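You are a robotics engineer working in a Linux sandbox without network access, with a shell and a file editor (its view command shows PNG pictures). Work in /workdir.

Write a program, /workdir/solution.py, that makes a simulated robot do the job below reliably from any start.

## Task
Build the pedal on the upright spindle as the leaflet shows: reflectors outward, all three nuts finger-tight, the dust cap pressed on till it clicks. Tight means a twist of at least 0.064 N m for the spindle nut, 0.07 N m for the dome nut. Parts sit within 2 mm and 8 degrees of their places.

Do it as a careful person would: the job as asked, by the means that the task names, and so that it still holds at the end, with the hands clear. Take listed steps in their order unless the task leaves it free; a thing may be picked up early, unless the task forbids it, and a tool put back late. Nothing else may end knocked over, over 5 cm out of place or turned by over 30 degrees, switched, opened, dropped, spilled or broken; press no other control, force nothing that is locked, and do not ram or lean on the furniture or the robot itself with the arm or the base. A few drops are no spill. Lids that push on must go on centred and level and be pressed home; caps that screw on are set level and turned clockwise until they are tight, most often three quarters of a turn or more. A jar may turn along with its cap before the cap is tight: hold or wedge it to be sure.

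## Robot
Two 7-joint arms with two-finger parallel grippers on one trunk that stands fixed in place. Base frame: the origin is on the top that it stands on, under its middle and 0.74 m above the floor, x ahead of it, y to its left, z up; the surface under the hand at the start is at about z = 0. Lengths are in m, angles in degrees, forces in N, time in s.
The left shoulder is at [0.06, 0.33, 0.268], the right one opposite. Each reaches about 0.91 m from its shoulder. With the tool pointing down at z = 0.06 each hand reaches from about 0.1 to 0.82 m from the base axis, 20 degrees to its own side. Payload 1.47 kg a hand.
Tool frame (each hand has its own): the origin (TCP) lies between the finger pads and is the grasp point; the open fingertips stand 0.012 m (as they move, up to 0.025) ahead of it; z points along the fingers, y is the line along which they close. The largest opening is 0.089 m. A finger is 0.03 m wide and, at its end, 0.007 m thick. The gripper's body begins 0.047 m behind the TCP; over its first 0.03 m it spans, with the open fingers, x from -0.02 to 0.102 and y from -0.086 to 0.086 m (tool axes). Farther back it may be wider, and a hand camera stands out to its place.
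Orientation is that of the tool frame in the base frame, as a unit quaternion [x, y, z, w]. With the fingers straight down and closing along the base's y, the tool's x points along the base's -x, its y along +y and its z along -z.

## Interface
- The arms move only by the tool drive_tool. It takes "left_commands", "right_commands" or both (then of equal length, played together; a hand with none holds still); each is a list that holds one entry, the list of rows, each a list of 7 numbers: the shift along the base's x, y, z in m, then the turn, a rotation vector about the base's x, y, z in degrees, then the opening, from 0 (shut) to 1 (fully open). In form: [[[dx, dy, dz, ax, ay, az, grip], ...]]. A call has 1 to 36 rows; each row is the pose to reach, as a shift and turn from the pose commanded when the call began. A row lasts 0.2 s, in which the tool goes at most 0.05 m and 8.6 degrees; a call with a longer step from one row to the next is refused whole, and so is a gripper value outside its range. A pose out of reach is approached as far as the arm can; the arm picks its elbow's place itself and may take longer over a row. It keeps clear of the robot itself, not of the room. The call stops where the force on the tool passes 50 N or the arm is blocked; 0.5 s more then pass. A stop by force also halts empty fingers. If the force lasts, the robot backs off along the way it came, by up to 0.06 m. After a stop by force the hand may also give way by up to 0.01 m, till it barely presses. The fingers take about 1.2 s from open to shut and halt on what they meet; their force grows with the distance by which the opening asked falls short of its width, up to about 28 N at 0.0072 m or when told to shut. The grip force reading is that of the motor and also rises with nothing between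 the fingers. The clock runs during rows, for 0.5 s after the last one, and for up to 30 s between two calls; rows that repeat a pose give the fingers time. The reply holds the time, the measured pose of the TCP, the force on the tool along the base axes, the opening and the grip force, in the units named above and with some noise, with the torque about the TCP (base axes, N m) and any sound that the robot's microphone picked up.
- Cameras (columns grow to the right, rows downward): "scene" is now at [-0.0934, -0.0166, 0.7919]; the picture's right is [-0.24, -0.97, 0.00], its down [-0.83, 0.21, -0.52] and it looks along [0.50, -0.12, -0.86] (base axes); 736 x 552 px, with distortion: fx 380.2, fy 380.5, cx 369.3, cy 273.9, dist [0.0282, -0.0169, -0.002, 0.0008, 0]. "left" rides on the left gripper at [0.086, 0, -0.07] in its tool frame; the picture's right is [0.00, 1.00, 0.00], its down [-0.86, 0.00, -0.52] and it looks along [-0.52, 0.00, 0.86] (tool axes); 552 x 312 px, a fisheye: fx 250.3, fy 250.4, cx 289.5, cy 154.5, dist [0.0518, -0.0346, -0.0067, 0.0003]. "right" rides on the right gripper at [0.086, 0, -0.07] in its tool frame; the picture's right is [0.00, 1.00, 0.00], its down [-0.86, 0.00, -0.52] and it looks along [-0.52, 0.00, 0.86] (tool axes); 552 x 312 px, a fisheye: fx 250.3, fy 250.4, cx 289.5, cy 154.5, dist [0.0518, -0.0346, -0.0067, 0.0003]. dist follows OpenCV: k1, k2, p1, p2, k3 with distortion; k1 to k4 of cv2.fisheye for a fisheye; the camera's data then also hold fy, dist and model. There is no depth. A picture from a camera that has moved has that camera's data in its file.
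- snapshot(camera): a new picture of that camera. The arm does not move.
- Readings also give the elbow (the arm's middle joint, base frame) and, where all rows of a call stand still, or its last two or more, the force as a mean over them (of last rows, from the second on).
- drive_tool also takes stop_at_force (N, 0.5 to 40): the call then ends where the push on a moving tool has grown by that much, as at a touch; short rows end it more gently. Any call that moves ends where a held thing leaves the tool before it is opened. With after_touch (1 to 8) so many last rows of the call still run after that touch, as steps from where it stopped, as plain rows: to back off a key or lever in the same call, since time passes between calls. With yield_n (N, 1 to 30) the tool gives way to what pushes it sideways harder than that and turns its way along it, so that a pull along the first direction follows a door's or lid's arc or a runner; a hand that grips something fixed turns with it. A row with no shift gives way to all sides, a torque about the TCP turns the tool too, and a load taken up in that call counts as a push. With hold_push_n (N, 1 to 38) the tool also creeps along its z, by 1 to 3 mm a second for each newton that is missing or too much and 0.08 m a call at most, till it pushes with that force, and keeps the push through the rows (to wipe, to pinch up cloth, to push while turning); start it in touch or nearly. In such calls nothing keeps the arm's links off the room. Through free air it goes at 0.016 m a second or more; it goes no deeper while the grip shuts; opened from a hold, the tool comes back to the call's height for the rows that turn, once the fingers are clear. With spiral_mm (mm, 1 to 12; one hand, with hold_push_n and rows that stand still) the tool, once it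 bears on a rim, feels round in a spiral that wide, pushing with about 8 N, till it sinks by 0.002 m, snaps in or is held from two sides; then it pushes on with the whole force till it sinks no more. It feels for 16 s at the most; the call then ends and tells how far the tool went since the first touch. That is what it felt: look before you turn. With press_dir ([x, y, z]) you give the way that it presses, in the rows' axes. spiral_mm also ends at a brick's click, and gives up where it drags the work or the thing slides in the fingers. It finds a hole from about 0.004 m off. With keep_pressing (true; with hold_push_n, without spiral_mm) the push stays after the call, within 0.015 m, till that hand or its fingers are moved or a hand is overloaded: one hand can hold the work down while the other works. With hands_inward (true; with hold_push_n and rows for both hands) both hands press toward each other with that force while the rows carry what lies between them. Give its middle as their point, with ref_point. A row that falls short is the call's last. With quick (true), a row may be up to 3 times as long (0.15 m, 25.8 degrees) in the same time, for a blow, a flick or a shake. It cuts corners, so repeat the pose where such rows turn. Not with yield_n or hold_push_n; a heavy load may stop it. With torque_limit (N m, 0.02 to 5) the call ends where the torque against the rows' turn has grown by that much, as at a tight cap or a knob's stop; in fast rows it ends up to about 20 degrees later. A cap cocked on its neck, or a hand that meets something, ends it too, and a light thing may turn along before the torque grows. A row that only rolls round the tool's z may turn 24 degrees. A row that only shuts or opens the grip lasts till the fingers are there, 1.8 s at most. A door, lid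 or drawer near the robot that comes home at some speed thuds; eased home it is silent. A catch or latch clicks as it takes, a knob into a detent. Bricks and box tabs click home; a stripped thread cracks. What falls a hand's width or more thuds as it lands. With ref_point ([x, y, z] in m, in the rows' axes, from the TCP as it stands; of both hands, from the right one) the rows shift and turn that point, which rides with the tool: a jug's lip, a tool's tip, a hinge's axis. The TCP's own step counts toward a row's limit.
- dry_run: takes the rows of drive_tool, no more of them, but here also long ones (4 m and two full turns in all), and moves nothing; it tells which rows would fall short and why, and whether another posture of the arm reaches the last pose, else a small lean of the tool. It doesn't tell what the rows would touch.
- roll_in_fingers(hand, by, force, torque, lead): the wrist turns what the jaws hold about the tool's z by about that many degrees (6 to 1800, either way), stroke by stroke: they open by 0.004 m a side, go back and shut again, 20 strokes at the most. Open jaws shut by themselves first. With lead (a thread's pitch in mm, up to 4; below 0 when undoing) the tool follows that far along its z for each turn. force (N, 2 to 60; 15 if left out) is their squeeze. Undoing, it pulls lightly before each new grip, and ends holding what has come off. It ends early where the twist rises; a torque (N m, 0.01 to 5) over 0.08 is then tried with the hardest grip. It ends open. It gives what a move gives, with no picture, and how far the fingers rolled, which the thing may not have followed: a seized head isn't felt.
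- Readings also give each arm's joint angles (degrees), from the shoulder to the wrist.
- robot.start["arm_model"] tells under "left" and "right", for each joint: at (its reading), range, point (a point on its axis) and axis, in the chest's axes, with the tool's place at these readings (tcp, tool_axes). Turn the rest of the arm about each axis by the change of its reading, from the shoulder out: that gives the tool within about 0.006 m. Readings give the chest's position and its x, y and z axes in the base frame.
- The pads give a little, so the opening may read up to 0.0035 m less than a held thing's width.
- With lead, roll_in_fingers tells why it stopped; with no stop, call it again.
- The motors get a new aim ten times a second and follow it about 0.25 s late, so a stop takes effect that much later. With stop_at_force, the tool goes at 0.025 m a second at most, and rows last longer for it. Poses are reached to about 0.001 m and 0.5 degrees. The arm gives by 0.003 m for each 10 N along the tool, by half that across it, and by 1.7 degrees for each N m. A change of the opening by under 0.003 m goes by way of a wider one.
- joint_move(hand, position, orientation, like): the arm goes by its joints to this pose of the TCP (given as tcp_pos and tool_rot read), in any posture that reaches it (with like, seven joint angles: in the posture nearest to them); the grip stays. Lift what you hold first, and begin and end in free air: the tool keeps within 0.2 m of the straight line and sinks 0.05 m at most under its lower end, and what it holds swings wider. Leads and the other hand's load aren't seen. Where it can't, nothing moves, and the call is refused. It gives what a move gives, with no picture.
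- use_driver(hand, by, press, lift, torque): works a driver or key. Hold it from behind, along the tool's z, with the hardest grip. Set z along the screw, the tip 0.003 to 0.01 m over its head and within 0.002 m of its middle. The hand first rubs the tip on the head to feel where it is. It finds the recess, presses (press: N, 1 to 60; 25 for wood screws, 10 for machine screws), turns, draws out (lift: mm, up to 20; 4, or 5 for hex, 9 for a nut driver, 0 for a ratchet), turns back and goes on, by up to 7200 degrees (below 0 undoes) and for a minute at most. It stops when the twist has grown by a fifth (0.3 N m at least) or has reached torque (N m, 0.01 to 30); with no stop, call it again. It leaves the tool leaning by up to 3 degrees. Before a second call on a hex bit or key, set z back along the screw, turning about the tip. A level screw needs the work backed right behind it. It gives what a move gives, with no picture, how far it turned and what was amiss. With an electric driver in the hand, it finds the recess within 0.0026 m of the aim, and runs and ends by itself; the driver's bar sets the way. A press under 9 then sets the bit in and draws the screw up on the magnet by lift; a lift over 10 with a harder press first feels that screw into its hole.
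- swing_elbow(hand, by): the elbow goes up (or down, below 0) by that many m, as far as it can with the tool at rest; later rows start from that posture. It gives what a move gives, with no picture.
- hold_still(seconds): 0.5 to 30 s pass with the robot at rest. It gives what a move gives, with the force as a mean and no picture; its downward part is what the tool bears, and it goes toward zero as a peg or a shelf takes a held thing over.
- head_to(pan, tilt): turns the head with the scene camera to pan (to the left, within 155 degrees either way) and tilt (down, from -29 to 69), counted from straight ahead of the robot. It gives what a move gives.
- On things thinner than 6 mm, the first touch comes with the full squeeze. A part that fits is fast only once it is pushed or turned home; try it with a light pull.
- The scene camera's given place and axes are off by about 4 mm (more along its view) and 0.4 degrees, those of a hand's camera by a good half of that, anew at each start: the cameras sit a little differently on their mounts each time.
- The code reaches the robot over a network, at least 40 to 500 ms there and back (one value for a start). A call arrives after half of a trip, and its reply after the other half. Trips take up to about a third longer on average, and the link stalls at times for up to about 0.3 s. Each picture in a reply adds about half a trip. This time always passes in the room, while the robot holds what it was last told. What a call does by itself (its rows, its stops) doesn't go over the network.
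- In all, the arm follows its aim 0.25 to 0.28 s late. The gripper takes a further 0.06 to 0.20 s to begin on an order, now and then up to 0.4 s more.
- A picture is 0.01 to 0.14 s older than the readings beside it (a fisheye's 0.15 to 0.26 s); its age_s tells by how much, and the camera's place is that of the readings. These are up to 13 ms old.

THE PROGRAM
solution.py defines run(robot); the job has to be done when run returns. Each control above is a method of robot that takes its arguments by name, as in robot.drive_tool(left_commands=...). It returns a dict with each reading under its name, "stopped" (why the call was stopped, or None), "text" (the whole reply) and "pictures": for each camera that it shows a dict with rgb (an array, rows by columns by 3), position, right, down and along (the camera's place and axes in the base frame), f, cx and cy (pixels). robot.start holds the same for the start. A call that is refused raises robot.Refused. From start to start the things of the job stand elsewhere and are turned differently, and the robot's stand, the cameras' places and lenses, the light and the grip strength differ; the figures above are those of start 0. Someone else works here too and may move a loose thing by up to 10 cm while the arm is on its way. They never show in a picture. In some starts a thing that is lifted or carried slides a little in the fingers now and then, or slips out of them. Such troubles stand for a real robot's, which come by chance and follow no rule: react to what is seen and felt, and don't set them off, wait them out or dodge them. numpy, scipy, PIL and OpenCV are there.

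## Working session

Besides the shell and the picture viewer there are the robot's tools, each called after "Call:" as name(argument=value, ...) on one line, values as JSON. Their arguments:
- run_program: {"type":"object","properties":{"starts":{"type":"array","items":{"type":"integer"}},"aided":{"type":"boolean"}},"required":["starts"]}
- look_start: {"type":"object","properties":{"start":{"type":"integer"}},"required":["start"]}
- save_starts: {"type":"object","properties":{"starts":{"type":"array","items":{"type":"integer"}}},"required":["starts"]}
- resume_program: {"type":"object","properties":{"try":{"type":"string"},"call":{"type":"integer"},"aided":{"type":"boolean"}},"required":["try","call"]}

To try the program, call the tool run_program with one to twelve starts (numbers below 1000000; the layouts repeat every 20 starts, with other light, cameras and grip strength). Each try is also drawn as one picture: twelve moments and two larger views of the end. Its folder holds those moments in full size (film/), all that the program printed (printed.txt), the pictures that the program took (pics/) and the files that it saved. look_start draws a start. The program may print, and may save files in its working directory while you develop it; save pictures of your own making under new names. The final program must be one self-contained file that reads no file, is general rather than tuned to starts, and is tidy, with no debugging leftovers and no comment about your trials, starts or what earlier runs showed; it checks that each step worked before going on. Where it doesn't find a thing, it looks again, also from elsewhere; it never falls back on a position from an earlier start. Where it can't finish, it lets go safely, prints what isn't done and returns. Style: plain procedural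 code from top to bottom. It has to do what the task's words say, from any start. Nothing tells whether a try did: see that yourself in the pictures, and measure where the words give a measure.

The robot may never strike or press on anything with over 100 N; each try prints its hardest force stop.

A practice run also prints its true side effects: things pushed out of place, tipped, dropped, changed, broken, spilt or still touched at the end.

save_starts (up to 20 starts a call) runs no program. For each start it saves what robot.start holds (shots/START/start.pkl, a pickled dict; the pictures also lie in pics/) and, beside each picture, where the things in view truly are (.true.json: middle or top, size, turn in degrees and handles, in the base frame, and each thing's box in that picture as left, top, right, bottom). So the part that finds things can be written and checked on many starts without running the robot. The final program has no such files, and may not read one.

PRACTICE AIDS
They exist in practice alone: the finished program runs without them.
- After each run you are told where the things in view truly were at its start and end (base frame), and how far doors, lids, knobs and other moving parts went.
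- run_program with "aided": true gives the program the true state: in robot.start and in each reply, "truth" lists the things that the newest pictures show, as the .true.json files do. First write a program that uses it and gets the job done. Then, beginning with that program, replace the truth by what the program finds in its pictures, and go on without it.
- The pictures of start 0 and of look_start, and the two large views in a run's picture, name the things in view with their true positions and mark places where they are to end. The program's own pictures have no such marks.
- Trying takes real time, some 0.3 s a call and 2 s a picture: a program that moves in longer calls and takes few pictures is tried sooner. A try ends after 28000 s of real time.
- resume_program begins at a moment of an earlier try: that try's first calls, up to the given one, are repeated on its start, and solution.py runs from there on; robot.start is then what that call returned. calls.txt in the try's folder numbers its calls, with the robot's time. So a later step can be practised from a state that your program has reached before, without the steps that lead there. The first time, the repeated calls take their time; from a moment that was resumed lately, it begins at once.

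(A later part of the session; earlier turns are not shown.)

```bash
cd /workdir; head -c 29000 src/g_build.py
```

```text
# ---------------------------------------------------------------- the pedal

TUBE_TOP, ROD_TOP, TREAD_LENGTH, SLOT_MIDDLE, FLANGE_LIP = 119.5, 117.5, 62.0, 8.45, 2.6
SEAT_HEIGHTS = {"large bearing": 36.0, "barrel": 36.0, "small bearing": 115.5, "washer": 120.7, "spindle nut": 122.6,
                "tread": 46.5, "reflector": 46.5, "end plate": 108.5, "dome nut": 111.0, "dust cap": 116.0}
SEAT_RADII = {"tread": ROD_RADIUS, "dome nut": ROD_RADIUS, "reflector": ROD_RADIUS + SLOT_MIDDLE}
CARRY_HEIGHT = SPINDLE_TOP + 22
NUT_TORQUE = 0.12
SEATED = 1.4
# For pushing a part down: the fingers' opening and yaws, how far outward of the part's middle they press, and the force.
PUSHES = {"small bearing": (10.5, ACROSS, 0, 8), "washer": (10.5, ACROSS, 0, 5), "tread": (8, ACROSS, 0, 10),
          "reflector": (0, ALONG, 3.5, 8), "end plate": (26, ALONG, 0, 10), "dome nut": (0, ALONG, 0, 3),
          "dust cap": (0, ACROSS, 0, 20)}


def seat_of(name, side=0):
    """Where a part belongs in the pedal's frame, whose x runs along the flange."""
    return turn(z=180 * side) @ shift(SEAT_RADII.get(name, 0.0), 0, SEAT_HEIGHTS[name])


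def upright(pose):
    return shift(*pose[:3, 3]) @ turn(z=bearing(pose[:3, 0]))


def see_pedal(views, parts):
    """Measures, by these of its parts, how the pedal has turned on the spindle and how it leans in its play."""
    large = [(part.kind.shape, part.seat) for part in parts if part.kind.name in ("barrel", "tread", "end plate")]
    if not large:
        return
    shape, centred = joined(large), shift(*room.stand[:3, 3]) @ turn(z=bearing(room.pedal[:3, 0]))
    for turns in (np.arange(-6, 7, 2), np.arange(-90, 90, 3)):
        match, pose = best_match(views, shape, [centred @ turn(z=more) for more in turns], level_moves(1, 1))
        if match > 0.3:
            break
    room.pedal = fit(views, shape, lambda x, y, *lean: shift(x, y) @ about(centred[:3, 3] + 40 * UP, turn(*lean)) @ pose,
                     [0.3, 0.3, 0.5, 0.5, 5], (3, 2, 1.5, 1.2))


def tone_shown(views, sort, pose):
    """How strongly the sort's tone shows at the pose, in the view that shows it best."""
    points = apply(pose, [sort.shape.edges[:, 0] * [scale, scale, 1] for scale in np.arange(0.5, 1, 0.1)])
    return max(np.percentile(sample(view.colour, project(view, points)) @ sort.tone[0], 92) for view in views)


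def feel_seat(part):
    """Like see_seat, by the height at which the fingertips meet something."""
    part.raised = push_down(part)
    part.pose = room.pedal @ part.seat @ shift(z=part.raised)
    return part.raised > -2.4


def see_seat(part, count=2):
    """Looks for a part at its seat or stuck above it; notes its pose, and how far it is raised and turned."""
    sort = part.kind
    views = views_of(apply(room.pedal @ part.seat, UP * height_of(sort)), count, 50)
    others = [other for other in room.built if other is not part]
    see_pedal(views, others + [part])
    if sort.shape is DOME_NUT:
        return feel_seat(part)
    place = room.pedal @ part.seat
    blockers = solids_at(STAND_DETAIL, room.stand) + [planes for other in others
                                                      for planes in solids_at(other.kind.shape, room.pedal @ other.seat)]
    turns = np.arange(-40, 41, 10) if sort.rests[0].period in (60, 360) else [0]
    raises = np.outer(np.arange(-0.5, min(SPINDLE_TOP + 1 - part.seat[2, 3], 72), 0.5), UP)
    rough = best_match(views, sort.shape, [place @ turn(z=yaw) for yaw in turns], raises, blockers)[1]
    part.pose = refit(views, sort.shape, rough, blockers, rise=1)
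    if sort.shape is TREAD:
        part.pose = right_way_round(views, part.pose, blockers)
    part.raised, part.turned = part.pose[2, 3] - place[2, 3], bearing((inverse(place) @ part.pose)[:3, 0])
    part.match = edge_match(views, sort.shape, part.pose, blockers=blockers)[0] / sort.usual_match
    return part.match > 0.5 and tone_shown(views, sort, part.pose) > 0.8


# ---------------------------------------------------------------- putting a part on

def foot_of_held():
    return (measured() @ arm.held.in_hand)[:3, 3]


def holding_at(point, yaw):
    """The hand's pose that has the held part upright with its foot at the point."""
    return shift(*point) @ turn(z=yaw) @ inverse(arm.held.in_hand)


def carry_over(place, yaws):
    """Brings the held part over a place, turned there by the handiest of the yaws; returns its bearing."""
    outward = (place[:3, 3] - room.stand[:3, 3]) * [1, 1, 0]
    options = []
    for yaw in bearing(place[:3, 0]) + np.array(yaws):
        pose = holding_at([*place[:2, 3], CARRY_HEIGHT], yaw)
        options.append(SimpleNamespace(pose=pose, yaw=yaw, then=[], cost=pose[:3, 2] @ outward / 3))
    best = safest(obstacles(), options, lambda option: gap(), 1)
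    if best is None:
        raise Trouble(f"the hand can't bring the {arm.held.kind.name} to its place")
    travel(best.pose)
    see_held(look())
    return best.yaw


def come_over(entry, yaw):
    go(holding_at(entry + 8 * UP, yaw), 10)
    see_held(look())
    go(holding_at(entry + 4 * UP, yaw), 4)


def note_hanging_lower(by):
    arm.held.in_hand = shift(*-by * measured()[2, :3]) @ arm.held.in_hand


def find_way_in(entry, yaw, depth=3.0, force=2.0, twists=(0,), tries=35):
    """Sets the held part's foot lightly on spots ever farther round the entry, till it sinks in by that depth."""
    drift, last_level = np.zeros(3), 0.0
    for attempt in range(tries):
        spot = entry + heading(137.5 * attempt) * 0.22 * np.sqrt(attempt)
        above = holding_at(spot - drift + 1.6 * UP, yaw + twists[attempt % len(twists)])
        drive([shift(z=above[2, 3] - arm.aim[2, 3]) @ arm.aim, above])
        if attempt % 8 == 7:
            see_held(look())
        feel_down(depth + 3 + 0.3 * force, force, 0.4)
        miss = foot_of_held() - spot
        if miss[2] < -depth:
            return
        drift += 0.3 * miss * [1, 1, 0] - 0.1 * drift
        early, last_level = min(last_level, miss[2]), miss[2]
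        if early > 1.2:
            # Two early touches running show that the part hangs lower than it seemed to.
            note_hanging_lower(early)
            last_level = 0.0
    raise NoWayIn(f"the {arm.held.kind.name} finds no way on")


def gauge_on(tip, yaw):
    """Touches a rod's tip with the held part's foot, too far aside to go on, to feel how low the part hangs."""
    go(holding_at(tip + 4 * UP + 3.5 * arm.aim[:3, 1], yaw))
    if not feel_down(8, 2.5, 0.4):
        raise NoWayIn(f"the {arm.held.kind.name} meets no rod")
    note_hanging_lower(foot_of_held()[2] - tip[2])


def enter(place, yaws, base=None, gauged=False, **options):
    """Brings the held part in at the entry whose pose place() gives; returns its bearing.

    If it finds no way in, the built part that is its base is measured anew.
    """
    for _ in range(4):
        entry, yaw = place()[:3, 3], carry_over(place(), yaws)
        come_over(entry, yaw)
        with suppress(NoWayIn):
            if gauged:
                gauge_on(entry, yaw)
            find_way_in(entry, yaw, **options)
            return yaw
        rise(20, 4)
        if base:
            see_seat(base, 3)
    raise NoWayIn(f"the {arm.held.kind.name} finds no way on")


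def side_force():
    drive([arm.aim] * 3)
    return np.array(arm.reading["right_mean force"]) * [1, 1, 0]


def slide_down(end):
    """Lowers the held part till its foot is at end; where it catches, it feels round in a spiral for the way on."""
    middle, caught = foot_of_held(), 0
    for _ in range(50):
        left = foot_of_held()[2] - end
        if left < 1:
            return
        if feel_down(left - 4, 5, 3) if left > 7 and not caught else feel_down(min(left + 0.3, 7), 5, 0.6):
            foot = foot_of_held()
            caught += 1
            if foot[2] < end + (8 if caught > 12 else 2):
                return
            middle = middle + 0.1 * side_force()
            way = middle + 0.45 * np.sqrt((caught - 1) % 12) * heading(137.5 * caught) - foot
            drive([shift(z=1.5) @ arm.aim, shift(*way[:2], 1.5) @ arm.aim])
        elif caught:
            middle, caught = foot_of_held(), 0
    raise Trouble(f"the {arm.held.kind.name} sticks on its way down")


def foot_over_fingertips():
    return foot_of_held()[2] - apply(measured(), hand_points(round(gap())))[:, 2].min()


def slide_fingers_to(level):
    """Lowers the held part till the fingertips are at that level."""
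    slide_down(level + foot_over_fingertips())


def leave_on():
    """Lets go, and lifts the hand clear of the pedal."""
    let_go()
    lowest = apply(arm.aim, hand_points(round(arm.opening)))[:, 2].min()
    rise(max(5.0, SPINDLE_TOP + 22 - lowest), 10)


def thread_on_spindle(sort, yaws, force):
    """Fetches a part and brings it onto the spindle's tip; returns its bearing."""
    fetch(sort)
    room_below = SPINDLE_TOP - TUBE_TOP - foot_over_fingertips()
    yaw = enter(lambda: room.stand @ shift(z=SPINDLE_TOP) @ turn(z=90), yaws, depth=np.clip(room_below - 2.5, 1.3, 3),
                force=force)
    go(holding_at([*room.stand[:2, 3], foot_of_held()[2]], yaw))
    return yaw


# ---------------------------------------------------------------- working on what is on

def lower_to(pose, opening):
    """Comes down on a pose with the fingers at that opening; tells whether they touched something."""
    set_opening(opening)
    start = shift(z=max(0.0, SPINDLE_TOP + 22 + tip_length(opening) - pose[2, 3])) @ pose
    travel(hover(obstacles(), start, opening))
    return feel_down(arm.aim[2, 3] - pose[2, 3], 4, 2)


def push_down(part, force=None):
    """Presses on a part with the fingertips on both sides of what it slides on; returns how far it is over its seat."""
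    opening, yaws, outward, usual_force = PUSHES[part.kind.name]
    top = apply(room.pedal @ part.seat, [outward, 0, height_of(part.kind)])
    poses = [hand_pose(top + UP * tip_length(opening), bearing(room.pedal[:3, 0]) + yaw) for yaw in yaws]
    lower_to(min(poses, key=wrist_cost), opening)
    press(force or usual_force, 10)
    raised = measured()[2, 3] - tip_length(opening) - top[2]
    ease_off(SPINDLE_TOP + 30 - top[2])
    return raised


def push_home(part):
    if push_down(part) > SEATED:
        raise Trouble(f"the {part.kind.name} doesn't go down to its seat")


def take_hold(sort, pose):
    """Grips a part that is on the spindle or on a rod."""
    resting = SimpleNamespace(pose=upright(pose), rest=sort.rests[0])
    grip = min(grips_for(resting, resting.rest.holds[:1]), key=lambda grip: grip.cost + wrist_cost(grip.pose))
    if lower_to(grip.pose, grip.width + FINGER_ROOM):
        raise Trouble(f"a finger met something beside the {sort.name}")
    set_opening(0)


def turn_by(sort, pose, angle):
    take_hold(sort, pose)
    go(about(pose[:3, 3], turn(z=angle)) @ arm.aim)
    leave_on()


def shake_barrel(pose):
    """Leads the barrel round in its play, so that it and its bearings drop into each other, and leaves it centred."""
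    take_hold(KINDS["barrel"], pose)
    centred = shift(*(room.stand[:3, 3] - apply(pose, UP * 68))[:2]) @ arm.aim
    drive([shift(*heading(angle) * min(0.9, (900 - angle) / 300)) @ centred for angle in range(0, 901, 45)])
    leave_on()


# ---------------------------------------------------------------- the steps

def fit_large_bearing(part):
    """It slides the last of its way, which is too long for the fingers."""
    thread_on_spindle(part.kind, ALL_ROUND, 4)
    slide_down(68)
    leave_on()


def mend_large_bearing(part):
    """Nothing: the barrel takes it along to its seat."""


def fit_barrel(part):
    yaw = thread_on_spindle(part.kind, ACROSS, 3)
    slide_down(part.seat[2, 3])
    settle(holding_at([*room.stand[:2, 3], foot_of_held()[2] + 0.3], yaw), apply(arm.held.in_hand, UP * 30), 0.3)
    room.pedal = shift(*room.stand[:3, 3]) @ turn(z=yaw)
    leave_on()


def mend_barrel(part):
    shake_barrel(part.pose)


def fit_small_bearing(part):
    thread_on_spindle(part.kind, ALL_ROUND, 5)
    slide_fingers_to(TUBE_TOP + 0.5)
    leave_on()
    mend_small_bearing(part)


def mend_small_bearing(part):
    for _ in range(4):
        if push_down(part) < SEATED:
            return
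        shake_barrel(room.pedal @ seat_of("barrel"))
    raise Trouble("the small bearing doesn't go into the barrel")


def fit_washer(part):
    thread_on_spindle(part.kind, ALL_ROUND, 2)
    slide_fingers_to(TUBE_TOP + 1.5)
    leave_on()


def fit_spindle_nut(part):
    fetch(part.kind)
    entry = apply(room.stand, UP * SPINDLE_TOP)
    come_over(entry, carry_over(room.stand, ALL_ROUND))
    feel_down(7, 2.5, 0.4)
    for _ in range(8):
        miss = (entry - foot_of_held()) * [1, 1, 0]
        if np.linalg.norm(miss) < 0.7:
            break
        drive([shift(z=2) @ arm.aim, shift(*0.5 * miss + 2 * UP) @ arm.aim])
        feel_down(5, 2.5, 0.4)
    too_high = measured()[2, 3] - tip_length(gap()) - foot_of_held()[2] - 1
    if too_high > 1:
        arm.held = None
        drive([arm.aim] + [shift(z=-too_high) @ arm.aim] * 3, [gap() + 4] * 3 + [0])
    tighten_spindle_nut()


def mend_spindle_nut(part):
    take_hold(part.kind, shift(*room.stand[:2, 3] - part.pose[:2, 3]) @ part.pose)
    tighten_spindle_nut()


def tighten_spindle_nut():
    arm.held = None
    for _ in range(6):
        arm.reading = ask("roll_in_fingers", hand="right", by=1800, lead=1.25, force=15, torque=NUT_TORQUE)
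        arm.aim, arm.opening = measured(), gap()
        if arm.reading["stopped"] or gap() < 18:
            break
    if "torque asked for" not in (arm.reading["stopped"] or "") or gap() < 18:
        raise Trouble("the spindle nut didn't come tight")
    rise(30, 10)


def built_part(shape, like=None):
    """The built part of that shape; of a pair, the one on the same side as the other part."""
    return next(part for part in room.built if part.kind.shape is shape and (not like or part.seat[0, 3] * like.seat[0, 3] > 0))


def rod_tip(part):
    return room.pedal @ shift(z=ROD_TOP - part.seat[2, 3]) @ part.seat


def fit_tread(part):
    fetch(part.kind, place=shift(z=CARRY_HEIGHT - ROD_TOP) @ upright(rod_tip(part)))
    yaw = enter(lambda: rod_tip(part), [0], built_part(BARREL), force=3)
    slide_down(part.seat[2, 3])
    if foot_of_held()[2] > part.seat[2, 3] + 1.2:
        find_way_in(apply(room.pedal @ part.seat, UP * FLANGE_LIP), yaw, 1.4, 4, (0, -2.5, 2.5, -5, 5), 10)
    leave_on()


def is_askew(part):
    return part.kind.shape is TREAD and abs(part.turned) > 4


def mend_tread(part):
    """A tread that has turned a little stands on a lip of the flange."""
    if part.raised < 2 * FLANGE_LIP or is_askew(part):
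        turn_by(part.kind, part.pose, -part.turned)
    if part.raised > 1:
        push_home(part)


def check_tread(tread):
    """Squares a built tread if it has turned on its rod."""
    for _ in range(3):
        if not see_seat(tread, 3) or not is_askew(tread):
            return
        turn_by(tread.kind, tread.pose, -tread.turned)
    see_seat(tread, 3)


def fit_reflector(part):
    tread = built_part(TREAD, part)
    check_tread(tread)
    held = fetch(part.kind)
    if held.in_hand[2, 2] > 0:
        held.in_hand = held.in_hand @ inverse(held.rest.pose) @ turn(z=180) @ held.rest.pose
    enter(lambda: tread.pose @ shift(SLOT_MIDDLE, 0, TREAD_LENGTH), ACROSS, tread)
    slide_fingers_to(ROD_TOP + 1.5)
    leave_on()


def fit_end_plate(part):
    for tread in [other for other in room.built if other.kind.shape is TREAD]:
        check_tread(tread)
    fetch(part.kind)
    enter(lambda: room.pedal @ shift(z=TUBE_TOP), ACROSS, built_part(BARREL), depth=4.5, force=3, twists=(0, 0.8, -0.8))
    slide_down(part.seat[2, 3])
    is_down = foot_of_held()[2] < part.seat[2, 3] + SEATED
    leave_on()
    if not is_down:
        push_home(part)


def stroke_for(seat):
    """The hand's yaw in the middle of a stroke, and the nut's offset in the fingers that keeps them off the barrel."""
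    place = room.pedal @ seat
    outward = bearing(place[:3, 0])
    return min([(outward, 8), (outward + 180, -8)], key=lambda way: abs(wrist_roll_at(hand_pose(place[:3, 3], way[0]))))


def on_dome_nut(foot, yaw, offset):
    """The hand's pose with the nut between its fingertips."""
    return hand_pose(foot + UP * (2.5 + tip_length(12)), yaw) @ shift(-offset)


def fit_dome_nut(part):
    middle, offset = stroke_for(part.seat)
    start = middle + 60 - bearing(rod_tip(part)[:3, 0]) - hand_yaw(inverse(fetch(part.kind, offset).in_hand))
    enter(lambda: rod_tip(part), [start], built_part(END_PLATE), gauged=True, depth=1.3, force=2.5, tries=20)
    tighten_dome_nut(foot_of_held(), middle, offset)


def mend_dome_nut(part):
    middle, offset = stroke_for(part.seat)
    if lower_to(on_dome_nut(part.pose[:3, 3], middle + 60, offset), 17):
        raise Trouble("a finger met something beside the dome nut")
    set_opening(0)
    tighten_dome_nut(part.pose[:3, 3].copy(), middle, offset)


def tighten_dome_nut(foot, middle, offset):
    """Turns the gripped nut by a third of a turn a stroke, till it has withstood the torque twice running."""
    arm.held, stops = None, 0
    for stroke in range(32):
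        step = 4 if stops else 8
        sweep = [about(foot, turn(z=-angle)) @ arm.aim for angle in range(step, 121, step)]
        stop = drive(sweep, torque_limit=NUT_TORQUE, **({"hold_push_n": 2} if stroke < 3 else {}))
        if gap() < 9:
            raise Dropped("the fingers lost the dome nut")
        stops = stops + 1 if "torque grew" in (stop or "") else 0
        turned = wrap(middle + 60 - hand_yaw(measured()))
        if stops > 1 and turned < 45:
            set_opening(16)
            return rise(40, 10)
        foot[2] = max(foot[2] - 0.8 * turned / 360, SEAT_HEIGHTS["dome nut"] - 0.5)
        back = between_yaws(middle + 60 - turned, middle + 60)
        poses = [arm.aim] + [on_dome_nut(foot, yaw, offset) for yaw in [*back, back[-1], back[-1]]]
        drive(poses, [16] * (len(poses) - 1) + [0])
    raise Trouble("the dome nut didn't come tight")


def between_yaws(start, end):
    return np.linspace(start, end, int(abs(end - start) / 8) + 2)[1:]


def turn_to_square():
    return wrap(bearing(room.stand[:3, 1]) - bearing(room.pedal[:3, 0]), 180)


def square_pedal():
    """Turns the pedal back along the stand; it follows the nuts a little as they come tight."""
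    plate = built_part(END_PLATE)
    for _ in range(3):
        if abs(turn_to_square()) > 3:
            turn_by(plate.kind, room.pedal @ plate.seat, turn_to_square())
            see_seat(plate)
    if abs(turn_to_square()) > 6:
        raise Trouble("the pedal doesn't stay square to the stand")


def fit_dust_cap(part):
    square_pedal()
    across = -hand_yaw(inverse(fetch(part.kind).in_hand))
    yaw = carry_over(room.pedal, [across, across + 180])
    come_over(apply(room.stand, UP * SPINDLE_TOP), yaw)
    arm.heard = ""
    slide_down(TUBE_TOP + 1)
    find_way_in(apply(room.stand, UP * TUBE_TOP), yaw, 1.2, 4)
    leave_on()
    mend_dust_cap(part)


def is_latched():
    """Whether the cap has clicked home since it last popped loose."""
    return arm.heard.rfind("snap") > arm.heard.rfind("pop")


def mend_dust_cap(part):
    for force in (14, 20, 28, 36):
        if push_down(part, force) < SEATED and is_latched():
            return
    raise Trouble("the dust cap didn't click home")


STEPS = [("large bearing", 0, fit_large_bearing, mend_large_bearing), ("barrel", 0, fit_barrel, mend_barrel),
         ("small bearing", 0, fit_small_bearing, mend_small_bearing), ("washer", 0, fit_washer, push_home),
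         ("spindle nut", 0, fit_spindle_nut, mend_spindle_nut),
         ("tread", 0, fit_tread, mend_tread), ("tread", 1, fit_tread, mend_tread),
         ("reflector", 0, fit_reflector, push_home), ("reflector", 1, fit_reflector, push_home),
         ("end plate", 0, fit_end_plate, push_home),
         ("dome nut", 0, fit_dome_nut, mend_dome_nut), ("dome nut", 1, fit_dome_nut, mend_dome_nut),
         ("dust cap", 0, fit_dust_cap, mend_dust_cap)]


def carry_out(name, side, fit_it, mend):
    """Fits a part and checks it at its seat; mends or repeats what has gone wrong."""
    part = SimpleNamespace(kind=KINDS[name], seat=seat_of(name, side))
    action, mended = fit_it, 0
    for _ in range(7):
        trouble = None
        try:
            if not room.built:
                clear_round_spindle()
            action(part)
        except Trouble as why:
            print(f"Trying again: {why}.")
            trouble = why
            free_hand()
            if action is fit_it and not isinstance(why, Missing) and persist(is_on_table, part.kind, SURE):
                continue
        mended += not trouble and action is mend
        is_on = persist(see_seat, part) or persist(see_seat, part, 4)
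        if not is_on and (trouble or persist(is_on_table, part.kind)):
            if isinstance(trouble, Missing):
                raise trouble
            action = fit_it
        elif not trouble and (mended > 1 or part.raised < SEATED + 0.6 * mended and not is_askew(part)):
            room.built.append(part)
            return
        else:
            action = mend
    raise Trouble(f"the {name} could not be fitted")


def park_left_hand():
    start = measured("left")
    poses = between(start, hand_pose([250, 450, 350], 30))
    arm.reading = ask("drive_tool", left_commands=[rows_for(start, poses, [FULL_OPENING] * len(poses))])


def run(robot):
    arm.robot, arm.reading, arm.held = robot, robot.start, None
    arm.aim, arm.opening = measured(), FULL_OPENING
    arm.base = np.array(robot.start["arm_model"]["right"]["point"][0]) * 1000
    try:
        park_left_hand()
        survey()
        for step in STEPS:
            carry_out(*step)
        persist(square_pedal)
        if not is_latched():
            persist(mend_dust_cap, room.built[-1])
        print("The pedal is built.")
    except Trouble as why:
        left = ", ".join(name for name, *_ in STEPS[len(room.built):]) or "the last check"
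        print(f"Not done: {left}, because {why}.")
        if room.stand is not None:
            free_hand()
    ease_off(max(5.0, FREE_HEIGHT - arm.aim[2, 3]))
```

```bash
cd /workdir; cat dev/lib.py dev/ed.py dev/inject.py dev/plan.py; cat dev/t60.py; ls runs 2>/dev/null | tail -3; ls -d */ 
```

```text
import glob,pickle,sys,os,time
from PIL import Image
from scipy.optimize import least_squares
exec(''.join(open(f).read() for f in sorted(glob.glob('/workdir/src/*.py'))))
def save(name,im,sc=1):
    im=np.clip(im,0,255).astype('uint8')
    if sc!=1: im=cv2.resize(im,None,fx=sc,fy=sc,interpolation=cv2.INTER_CUBIC if sc>1 else cv2.INTER_AREA)
    Image.fromarray(im).save('/workdir/pics/'+name+'.png')
def tile(ims,cols):
    ims=[np.repeat(i[...,None],3,2) if i.ndim==2 else i for i in ims]
    h=max(i.shape[0] for i in ims);w=max(i.shape[1] for i in ims)
    ims=[np.pad(i,((0,h-i.shape[0]+2),(0,w-i.shape[1]+2),(0,0))) for i in ims]
    while len(ims)%cols: ims.append(ims[0]*0)
    return np.vstack([np.hstack(ims[i:i+cols]) for i in range(0,len(ims),cols)])
import json
def dataset(s,n=None):
    d=pickle.load(open(glob.glob(f'/workdir/runs/01[56]_start{s}/survey.pkl')[0],'rb'))
    camera.table_colour=None; camera.mount=np.eye(4); camera.offset=np.zeros(3)
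    if 'arm' in globals(): arm.base=np.array([60.,-330,0])
    V=[make_view(*o) for o in d['pics'][:n]]
    learn_table_colour(V[:15])
    for v in V[15:]: develop(v)
    T={}
    for c in('scene','left','right'):
        for t in json.load(open(f'/workdir/shots/{s}/pics/000_{c}.true.json'))['things']: T[(t['name'],tuple(np.round(t['centre'],2)))]=t
    for t in d['truth']: T[(t['name'],tuple(np.round(t['centre'],2)))]=t
    return V,list(T.values())
def overlay(v,things,centre,w=60,px=300,blockers=()):
    """upright crop round centre (w mm wide) with the shapes' edges"""
    c=eye(v); d=np.array(centre,float)-c; D=np.linalg.norm(d); d/=D
    r=np.cross(d,[0,0,1]); r/=np.linalg.norm(r); u=np.cross(r,d)
    s=np.linspace(-w/2,w/2,px)
    im=sample(v.rgb,project(v,np.array(centre)+s[None,:,None]*r-s[:,None,None]*u),cv2.INTER_CUBIC)
    im=np.ascontiguousarray(((im.clip(0,255)/255.)**0.7*255).astype('uint8'))
    for shape,pose in things:
        n,_,_,o=seen_edges(v,shape,pose,blockers)
        q=apply(pose,shape.edges[n,0])-c; q=q*(D/(q@d))[:,None]
        for a,b,oo in zip((q@r/w+.5)*(px-1),(.5-q@u/w)*(px-1),o): cv2.circle(im,(int(a*16),int(b*16)),13,(255,0,0) if oo else (0,255,0),-1,cv2.LINE_AA,4)
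    return im.astype(float)
def rv(P): return Rotation.from_matrix(P[:3,:3]).as_rotvec(degrees=True)
def subshape(shape,test):
    return SimpleNamespace(edges=shape.edges[test(*shape.edges[:,0].T)],solids=shape.solids)
def dims(V,shape,P,test,c=(0,0,0),iso=False,usez=True,reaches=(2.5,2,1.5,1.2),blockers=()):
    sub=subshape(shape,test); out=[0]
    ext=np.ptp(sub.edges[:,0],axis=0)
    def placed(a,b,z):
        if iso: b=a*ext[1]/ext[0]
        out[0]=(ext[0]+a,ext[1]+b,z*usez)
        return P@shift(*c)@shift(z=z*usez)@np.diag([1+a/ext[0],1+b/ext[1],1,1])@shift(*-np.array(c))
    fit(V,sub,placed,[9,9,9],reaches,blockers); return out[0]
def mkpart(d):
    k=KINDS[d['kind']]; return SimpleNamespace(**{'match':1,**d,'kind':k,'rest':k.rests[d['rest']]})
def loadview(run,n):
    d=pickle.load(open(glob.glob(f'/workdir/runs/{run}/view{n:03d}.pkl')[0],'rb'))
    camera.mount,camera.table_colour,arm.level=d['mount'],d['table'],d['level']; camera.offset=d.get('offset',np.zeros(3))+UP*d['level']; arm.base=np.array([60.,-330,0])
    room.stand,room.pedal,room.leaflets=d['stand'],d['pedal'],d['leaflets']
    room.parts=[mkpart(p) for p in d['parts']]; room.built=[mkpart(p) for p in d['built']]; arm.held=mkpart(d['held']) if d['held'] else None
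    v=make_view(d['pic'],d['tool'],d['gap']); v.d=d
    return v
np.set_printoptions(linewidth=220,suppress=True,precision=2)
def loadstate(run,n):
    global proven_route
    v=loadview(run,n); arm.aim=v.tool; arm.opening=v.opening
    f=[f for f in sorted(glob.glob(f'/workdir/runs/{run}/maps*.pkl')) if int(f[-7:-4])<=n][-1]
    room.boards,room.clutter=pickle.load(open(f,'rb'))
    room.holders=[]
    for peg,p in v.d.get('holders',[]):
        own=[q for q in room.parts if np.linalg.norm(q.pose[:2,3]-p[:2,3])<3]
        room.holders.append((holder_shape(peg,p),p,own[0] if own else 0))
    arm.reading={'right_tcp_pos':v.tool[:3,3]/1000,'right_tool_rot':Rotation.from_matrix(v.tool[:3,:3]).as_quat(),'right_joint angles':[0]*7,'right_opening':v.opening/1000}
    proven_route=lambda *a:True
    return v
def nearpart(x,y): return min(room.parts,key=lambda p:np.linalg.norm(middle_of(p)[:2]-(x,y)))
def showmaps(p,r=60):
    m=obstacles(p); c=cells(middle_of(p)); sl=np.s_[c[0]-r:c[0]+r,c[1]-r:c[1]+r]
    return [cv2.resize(np.sqrt(h[sl][::-1,::-1])*22,(360,360),interpolation=0) for h in (m[0][0],m[1][0])]
def loadlayout(s):
    global proven_route
    d=pickle.load(open(f'/workdir/data/state{s}.pkl','rb'))
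    room.parts=[mkpart(p) for p in d['parts']]; room.built=[]; room.boards,room.clutter=d['boards'],d['clutter']; room.stand=room.pedal=d['stand']; room.leaflets=d['leaflets']
    room.holders=[]; arm.base=np.array([60.,-330,0]); arm.held=None
    for peg,p in d['holders']:
        own=[q for q in room.parts if np.linalg.norm(q.pose[:2,3]-p[:2,3])<3]
        room.holders.append((holder_shape(peg,p),p,own[0] if own else 0))
    T=hand_pose([350,-300,300],0); arm.aim=T; arm.opening=89
    arm.reading={'right_tcp_pos':T[:3,3]/1000,'right_tool_rot':Rotation.from_matrix(T[:3,:3]).as_quat(),'right_joint angles':[0,0,0,0,0,0,-175+wrap(bearing(T[:3,3]-arm.base))*0],'right_opening':0.089}
    proven_route=lambda *a:True

def holder_shape(peg,p):
    if isinstance(peg,str): return HOLDERS.get(peg,PEG)
    return PEG if peg else HOLDERS['reflector']
def sub(f,a,b):
    f='/workdir/src/'+f if '/' not in f else f
    s=open(f).read(); assert s.count(a)==1,(f,a,s.count(a)); open(f,'w').write(s.replace(a,b))
def cut(f,a,b,new):
    """replace from the start of a up to (not including) b"""
    f='/workdir/src/'+f if '/' not in f else f
    s=open(f).read(); assert s.count(a)==1,(f,a,s.count(a)); i=s.index(a); j=s.index(b,i+1) if b else len(s); open(f,'w').write(s[:i]+new+s[j:])

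# ======================================================== DEV: let each part fall once on its way
D.dropped=set(); D.rng=np.random.default_rng()
_travel=travel
def travel(goal):
    import inspect
    key=len(room.built)
    if arm.held and inspect.stack()[1].function=='carry_over' and key not in D.dropped and key in D.drop:
        D.dropped.add(key)
        poses=route(obstacles(),goal)
        far=[i for i,p in enumerate(poses) if np.linalg.norm((p-goal)[:2,3])>25] or [0]
        k=int(D.rng.integers(1,max(far)+2)); name=arm.held.kind.name; g=gap(); arm.held=None
        poses=poses[:k+3]
        drive(poses,[0]*min(k-1,len(poses)-1)+[g+14]*(len(poses)-min(k-1,len(poses)-1)))
        P('INJECT',name,'at',measured()[:3,3])
        raise Dropped('dropped '+name)
    return _travel(goal)
SKIP=()
_carry=carry_out
def carry_out(name,side,*a):
    n=len(room.built)
    try: _carry(name,side,*a)
    except Trouble as e:
        print('STEP FAILED',name,e,[ (t['centre'],t['yaw'],t['tilt']) for t in D.truth if t['name']==TN.get(name,name)])
        if name in('barrel','tread','end plate'): raise
        free_hand(); room.built.append(SimpleNamespace(kind=KINDS[name],seat=seat_of(name,side)))
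_ts2=take_stock
def take_stock():
    seen={}; l=globals()['look']
    def lk():
        v=l()
        for t in D.truth:
            if t['name'] in [TN.get(k,k) for k in KINDS] and np.hypot(*(np.array(t['centre'][:2])*1000-room.stand[:2,3]))>1 : seen[t['name'],tuple(t['centre'])]=t
        return v
    globals()['look']=lk
    try: _ts2()
    finally: globals()['look']=l
    name=STEPS[len(room.built)][0]
    P('TRUTH',[(np.round(np.array(t['centre'])*1000),t['yaw'],t['tilt']) for t in seen.values() if t['name']==TN.get(name,name)])

KEYS={0: (0.35, -0.3, 0.38), 1: (0.34, -0.19, 0.35), 2: (0.38, -0.4, 0.38), 3: (0.38, -0.41, 0.36), 4: (0.39, -0.37, 0.31), 5: (0.33, -0.39, 0.4), 6: (0.34, -0.31, 0.39), 7: (0.38, -0.42, 0.31), 8: (0.37, -0.28, 0.36), 9: (0.07, -0.73, 0.36), 10: (0.43, -0.33, 0.36), 11: (0.38, -0.27, 0.35), 12: (0.46, -0.48, 0.33), 13: (0.36, -0.44, 0.35), 14: (0.36, -0.29, 0.33), 15: (0.35, -0.18, 0.4), 16: (0.35, -0.3, 0.34), 17: (0.33, -0.33, 0.39), 18: (0.33, -0.45, 0.39), 19: (0.37, -0.52, 0.33)}
_run2=run
def run(robot):
    global STEPS,square_pedal,is_latched
    n=min(KEYS,key=lambda n:np.linalg.norm(np.array(KEYS[n])-robot.start['right_tcp_pos']))
    steps,drop=PLANS[n]
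    STEPS=[STEPS[i] for i in steps]; D.drop=[steps.index(i) for i in drop]
    if 9 not in steps: square_pedal=lambda:0
    if 12 not in steps: is_latched=lambda:True
    _run2(robot)
A=([0,1,2,3,4,12],[0,1,2,3,4,12]); B=([0,1,2,5,6,7,8,9],[1,5,7,8,9])
N=(list(range(13)),[]); A=([0,1,2,3,4],[0,2,3,4]); B=([0,1,2,5,6,7,8],[1,5,7]); C=([0,1,2,5,6,9,10,11,12],[9,10,11,12])
PLANS={8:N,13:N,15:N,1:A,2:A,3:A,4:B,5:B,6:B,7:C,9:C,10:C}
D.cap=2300
exec(open('/workdir/dev/lib.py').read())
TN={'end plate':'pedal end plate','barrel':'pedal barrel','tread':'rubber tread','reflector':'amber reflector','washer':'brass washer'}
def stocks(run):
    ns=[int(f[-7:-4]) for f in sorted(glob.glob(f'/workdir/runs/{run}/view*.pkl'))[:200] if 'take_stock' in pickle.load(open(f,'rb'))['stack']]
    return [n for n in ns if n-1 not in ns]
for a in sys.argv[1:]:
    run,*n=a.split(':')
    for n in map(int,n or stocks(run)[:3]):
        try: loadstate(run,n)
        except Exception as e: print('nostate',e); loadview(run,n); room.holders=[]
        d=pickle.load(open(f'/workdir/runs/{run}/view{n:03d}.pkl','rb'))
        def mk(j):
            e=pickle.load(open(f'/workdir/runs/{run}/view{j:03d}.pkl','rb')); v=make_view(e['pic'],e['tool'],e['gap']); v.d=e; return v
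        room.first_views=[mk(j) for j in range(15)]; V=[mk(j) for j in range(n,n+15)]
        T={(t['name'],tuple(t['centre'])):t for v in V for t in v.d['truth']}.values()
        views_from_above=lambda p:V; set_opening=lambda o:0; map_clutter=lambda v:0; room.mistakes=[]
        if run.startswith('030'): room.built=[]
        old=list(room.parts); t0=time.process_time(); take_stock(); line=''
        for p in room.parts:
            if any(p is q for q in old): continue
            m=middle_of(p); ts=[t for t in T if t['name']==TN.get(p.kind.name,p.kind.name)]
            t=min(ts,key=lambda t:np.linalg.norm(m-np.array(t['centre'])*1000)) if ts else None
            line+=' | %s r%d %.2f d%s'%(p.kind.name,[r is p.rest for r in p.kind.rests].index(True),p.match,'%d t%d'%(np.linalg.norm(m-np.array(t['centre'])*1000),t['tilt']) if t else '?')
        print(run,n,'%.0fs'%(time.process_time()-t0),line,'MISSING',[k.name for k in KINDS.values() if count_missing(k)],flush=True)
039_start7
039_start8
039_start9
bak/
data/
dev/
pics/
runs/
shots/
src/
start0/
```

```bash
cd /workdir; cat dev/log.py dev/mk.sh dev/show.sh dev/sum.py dev/t83.py; wc -l dev/mock.py; df -h . | tail -1
```

```text
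# ======================================================== DEV LOGGING
import pickle, time, copy, traceback, os
np.set_printoptions(linewidth=220, suppress=True, precision=1)
D = SimpleNamespace(stack=[], n=0, truth=[], t0=time.time(), tone=0, cap=3600)
TN={'end plate':'pedal end plate','barrel':'pedal barrel','tread':'rubber tread','reflector':'amber reflector','washer':'brass washer'}
_print=print
LOG=open('log.txt','w')
def P(*a): _print('%6.1f'%arm.reading['time_s'], ' '*len(D.stack), *a, file=LOG, flush=True)
def print(*a): P('PRINT',*a); _print('%.0f'%arm.reading['time_s'],*a,flush=True)
def tru(name, near):
    c=[t for t in D.truth if t['name']==TN.get(name,name)]
    if not c: return ''
    t=min(c,key=lambda t:np.linalg.norm(np.array(t['centre'])*1000-near))
    return 'true-bel %s yaw %s tilt %s'%(np.round(np.array(t['centre'])*1000-near,1),t['yaw'],t['tilt'])
def mid(shape,pose): return apply(pose,(shape.corners.min(0)+shape.corners.max(0))/2)
def heldinfo():
    h=arm.held
    if not h: return ''
    p=measured()@h.in_hand
    return 'foot %s %s'%(p[:3,3],tru(h.kind.name,mid(h.kind.shape,p)))
class Spy:
    def __init__(s,r): s.r=r; s.start=r.start; s.Refused=r.Refused
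    def __getattr__(s,n):
        def f(**k):
            if time.time()-D.t0>D.cap: raise SystemError('dev time cap')
            r=getattr(s.r,n)(**k)
            if r.get('truth'): D.truth=r['truth']
            if n=='snapshot': D.pic=r['pictures']['right']
            elif n=='dry_run':
                if 'right hand would fall short' in r: P('   dry:',r['right hand would fall short'][:130])
            else:
                extra={a:b for a,b in r.items() if not a.startswith(('left','right','chest','head','text','time','truth','pict','stopped','arm_model','stops'))}
                opts={a:b for a,b in k.items() if not a.endswith('commands') and a not in('hand','press_dir')}
                if r['stopped'] or extra or 'hold_push_n' in k or n!='drive_tool' or getattr(D,'verbose',0):
                    old=arm.reading; before=measured()[:3,3]; arm.reading=r
                    P('  >',n if n!='drive_tool' else '',opts,(r['stopped'] or '').replace('(right hand): the force on the tool changed','force').replace('stopped in ','')[:(13 if 'force on the tool changed' in (r['stopped'] or '') else 90)],extra or '','z %.1f'%measured()[2,3],'side',(measured()[:3,3]-before)[:2],'F',r['right_ft_force'],'T',r['right_wrist_torque'],'gap %.1f'%gap(),heldinfo())
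                    arm.reading=old
            return r
        return f
def plain(p): return dict(kind=p.kind.name,rest=[r is getattr(p,'rest',p.kind.rests[0]) for r in p.kind.rests].index(True),**{k:getattr(p,k) for k in('pose','seat','in_hand','gap') if hasattr(p,k)},point=p.grip.point if hasattr(p,'grip') else None)
def wrapf(name,after=None,show=True):
    f=globals()[name]
    def g(*a,**k):
        if show: P(name,*[x for x in a if isinstance(x,(str,int,float))])
        D.stack.append(name)
        try: r=f(*a,**k)
        except Trouble as e: P('TROUBLE',e) if not getattr(e,'said',0) else 0; e.said=1; raise
        finally: D.stack.pop()
        if after: after(r,*a,**k)
        return r
    g.__name__=name
    globals()[name]=g
def after_look(v):
    pickle.dump(dict(pic=D.pic,tool=v.tool,gap=v.opening,stack=list(D.stack),mount=camera.mount,offset=camera.offset,level=0.0,table=camera.table_colour,truth=D.truth,time=arm.reading['time_s'],
        held=plain(arm.held) if arm.held else None,parts=[plain(p) for p in room.parts],built=[plain(p) for p in room.built],stand=room.stand,pedal=room.pedal,leaflets=room.leaflets,holders=[(o.kind.name,p) for s,p,o in room.holders]),open('view%03d.pkl'%D.n,'wb'))
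    D.n+=1
wrapf('look',after_look,False)
def restno(p): return ['','L','L2'][[r is p.rest for r in p.kind.rests].index(True)]
def after_survey(r):
    P('mount',camera.mount[:3,3],'offset',camera.offset,'stand',room.stand[:3,3],'yaw %.1f'%bearing(room.stand[:3,0]),'leaflets',len(room.leaflets),'real %d cpu %d'%(time.time()-D.t0,time.process_time()))
    P('; '.join('%s %d %d %.2f %s'%(p.kind.name,*middle_of(p)[:2],p.match,restno(p)) for p in room.parts))
    pickle.dump((room.boards,room.clutter),open('maps%03d.pkl'%D.n,'wb'))
wrapf('survey',after_survey)
wrapf('take_stock',after_survey)
_drive=drive
def drive(poses,openings=None,**k):
    was=arm.opening; r=_drive(poses,openings,**k)
    if openings and openings[-1]==0 and was>0 and 'pick' in D.stack: P('  shut gap %.1f'%gap(),'z %.1f'%measured()[2,3],r or '',arm.reading['right_gripper_force'])
    return r
wrapf('look_closely',lambda r,p:P(' close',p.kind.name,'views',D.n-(len(r) if r else 3),'n',len(r or ()),'NOT THERE' if not r else '',middle_of(p),'yaw %.0f'%bearing(p.pose[:3,0]),restno(p),'tilt %.0f'%np.degrees(np.arccos(min(1,(p.pose@inverse(p.rest.pose))[2,2]))),'match %.2f'%p.match,tru(p.kind.name,middle_of(p))),False)
wrapf('best_grip',lambda g,*a:P(' grip',None if g is None else 'yaw %.0f lean %.0f point %s roll %.0f clear %s'%(hand_yaw(g.pose),hand_lean(g.pose),g.point,wrist_roll_at(g.pose),clearances(obstacles(a[0]),apply(g.pose,load_points(g.width+FINGER_ROOM))))),False)
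wrapf('pick',lambda r,*a:P(' picked gap %.1f'%gap(),'lean',turn_between(a[0].rest.pose,turn(z=-bearing((a[0].pose@inverse(a[0].rest.pose))[:3,0]))@a[0].pose)[:2],heldinfo()),False)
_ts=tone_shown
def tone_shown(*a): D.tone=_ts(*a); return D.tone
wrapf('see_seat',lambda r,p,count=2:P(' seat view',D.n-count,p.kind.name,'THERE' if r else 'ABSENT','pedal %.1f'%bearing(room.pedal[:3,0]),apply(room.pedal,[0,0,119])[:2]-room.stand[:2,3],'match %.2f tone %.2f raised %.1f turned %.1f off'%(getattr(p,'match',0),D.tone,p.raised,getattr(p,'turned',0)),(inverse(room.pedal@p.seat)@p.pose)[:2,3],tru(p.kind.name,mid(p.kind.shape,p.pose))),False)
_sh=see_held
def see_held(v):
    old=arm.held.in_hand; m=_sh(v); new=arm.held.in_hand
    P('  held view',D.n-1,'%.2f'%m,'d',new[:3,3]-old[:3,3],'rot',turn_between(old,new),heldinfo()); return m
wrapf('find_way_in',lambda r,p,*a,**k:P(' in',foot_of_held()-p,heldinfo()),False)
wrapf('slide_down',lambda r,*a,**k:P(' slid',heldinfo()),False)
wrapf('note_hanging_lower',lambda r,by:P(' hangs lower by %.1f'%by),False)
wrapf('push_down',lambda r,*a:P(' pushed %.1f'%r))
for n in ('search','put_down','drag','square_pedal','turn_by','shake_barrel','free_hand','clear_round_spindle'): wrapf(n)
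for n in [n for n in globals() if n.startswith(('fit_','mend_'))]: wrapf(n)
STEPS=[(a,c,globals()[f.__name__],globals()[m.__name__]) for a,c,f,m in STEPS]
_drive2=drive
def drive(poses,openings=None,**k):
    r=_drive2(poses,openings,**k)
    if 'torque_limit' in k:
        D.strokes=getattr(D,'strokes',0)+1
        if r or D.strokes%8==0:
            T=arm.reading['right_wrist_torque'];F=arm.reading['right_ft_force']; g=gap(); axis=apply(measured(),[0,0,20])
            if D.truth: look()
            P('  stroke',D.strokes,'F',F,'T',T,'gap %.1f'%g,tru('dome nut',axis),'| barrel',tru('barrel',apply(room.pedal,[0,0,77.7])))
    return r
_run=run
def run(robot):
    try: _run(Spy(robot))
    except Exception: print(traceback.format_exc()[-900:])
    print('END real %d cpu %d'%(time.time()-D.t0,time.process_time()))
#!/bin/bash
# mk.sh [extra files...]  -> solution.py
cd /workdir; cat src/*.py "$@" > solution.py; python3 -c "import solution" && wc -l solution.py; rm -rf __pycache__
#!/bin/bash
# show.sh run_start from to
awk -v a=${2:-0} -v b=${3:-99999} '($1+0>=a && $1+0<=b) || $1+0==0' /workdir/runs/$1/log.txt | grep -v "> *{} *{'stops so far': '[^']*'} " | sed -e "s/{'stops so far': '[^']*'}//" -e 's/  */ /g' -e 's/\[ /[/g' -e "s/{'stop_at_force': \([0-9.]*\)}/f\1/" -e 's/true-bel/tb/' -e 's/ force b* *z/ z/' | cut -c1-${4:-190}
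import sys,re
for r in sys.argv[1:]:
    print('==',r); n=0; line=''
    for l in open(f'/workdir/runs/{r}/log.txt'):
        w=l.split()
        if len(w)<2: continue
        if w[1].startswith('fit_'):
            if line: print(line)
            line='%s %s:'%(w[0].split('.')[0],w[1][4:]); n=0
        elif w[1]=='>' and 'stop_at_force' in l: n+=1
        elif w[1]=='picked': n=0
        elif w[1]=='in': line+=' in%d'%n; n=0
        elif w[1]=='slid': line+=' sl%d'%n; n=0
        elif w[1]=='seat':
            m=re.search(r'view \d+ (.*) (THERE|ABSENT) pedal (\S+).*match (\S+) tone (\S+) raised (\S+) turned (\S+)',l)
            line+=' [%s%s p%s m%s t%s r%s%s]'%(m[1][:3],'' if m[2]=='THERE' else ' ABSENT',m[3].split('.')[0],m[4],m[5][:3],m[6],' y'+m[7] if m[1]=='tread' else '')
        elif w[1] in('TROUBLE',): line+=' !'+' '.join(w[2:])[:50]+'@'+w[0].split('.')[0]
        elif w[1]=='close' and ('NOT' in l or ' L' in l): line+=' close:'+('NOT' if 'NOT' in l else 'L')
        elif w[1].startswith('mend_') or w[1] in('search','put_down','push_down','turn_by','shake_barrel','take_stock','drag','INJECT','square_pedal'): line+=' '+w[1]
        elif 'torque grew' in l: line+=' T'
        elif 'heard' in l: line+=' '+re.search(r"'heard': '([^']*)'",l)[1]
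        elif w[1]=='held':
            m=re.search(r'd \[([^\]]*)\] rot \[([^\]]*)\]',l); d=[float(x) for x in m[1].split()]; q=[float(x) for x in m[2].split()]
            if max(map(abs,d))>1.5 or max(map(abs,q))>2: line+=' SLIDE%s%s'%(d,q)
    print(line)
exec(open('/workdir/dev/lib.py').read())
import re
S=[]
for f in sorted(glob.glob('/workdir/runs/0[23]*/log.txt')):
    for l in open(f):
        m=re.search(r'close dust cap views (\d+) n (\d).*?\[([^]]*)\].*true-bel \[([^]]*)\] yaw \S+ tilt (\d+)',l)
        if m and int(m[2]):
            c=np.array(m[3].split(),float)+np.array(m[4].split(),float); S.append((f.split('/')[-2],int(m[1]),c,int(m[5])))
out=[];K=KINDS['dust cap']
for run,n,c,tilt in S:
    if tilt==0 and sum(o[3]==0 for o in out)>=14: continue
    V=[loadview(run,j) for j in range(n,n+3)]
    p=examine(V,K,K.rests[round(tilt/90)],c[:2],0,4)
    out.append((run,n,p.pose,tilt))
pickle.dump(out,open('/workdir/data/caps.pkl','wb')); print([(o[0],o[1],o[3]) for o in out if o[3]])
59 dev/mock.py
/dev/vda        252G   11G   71G  13% /
```

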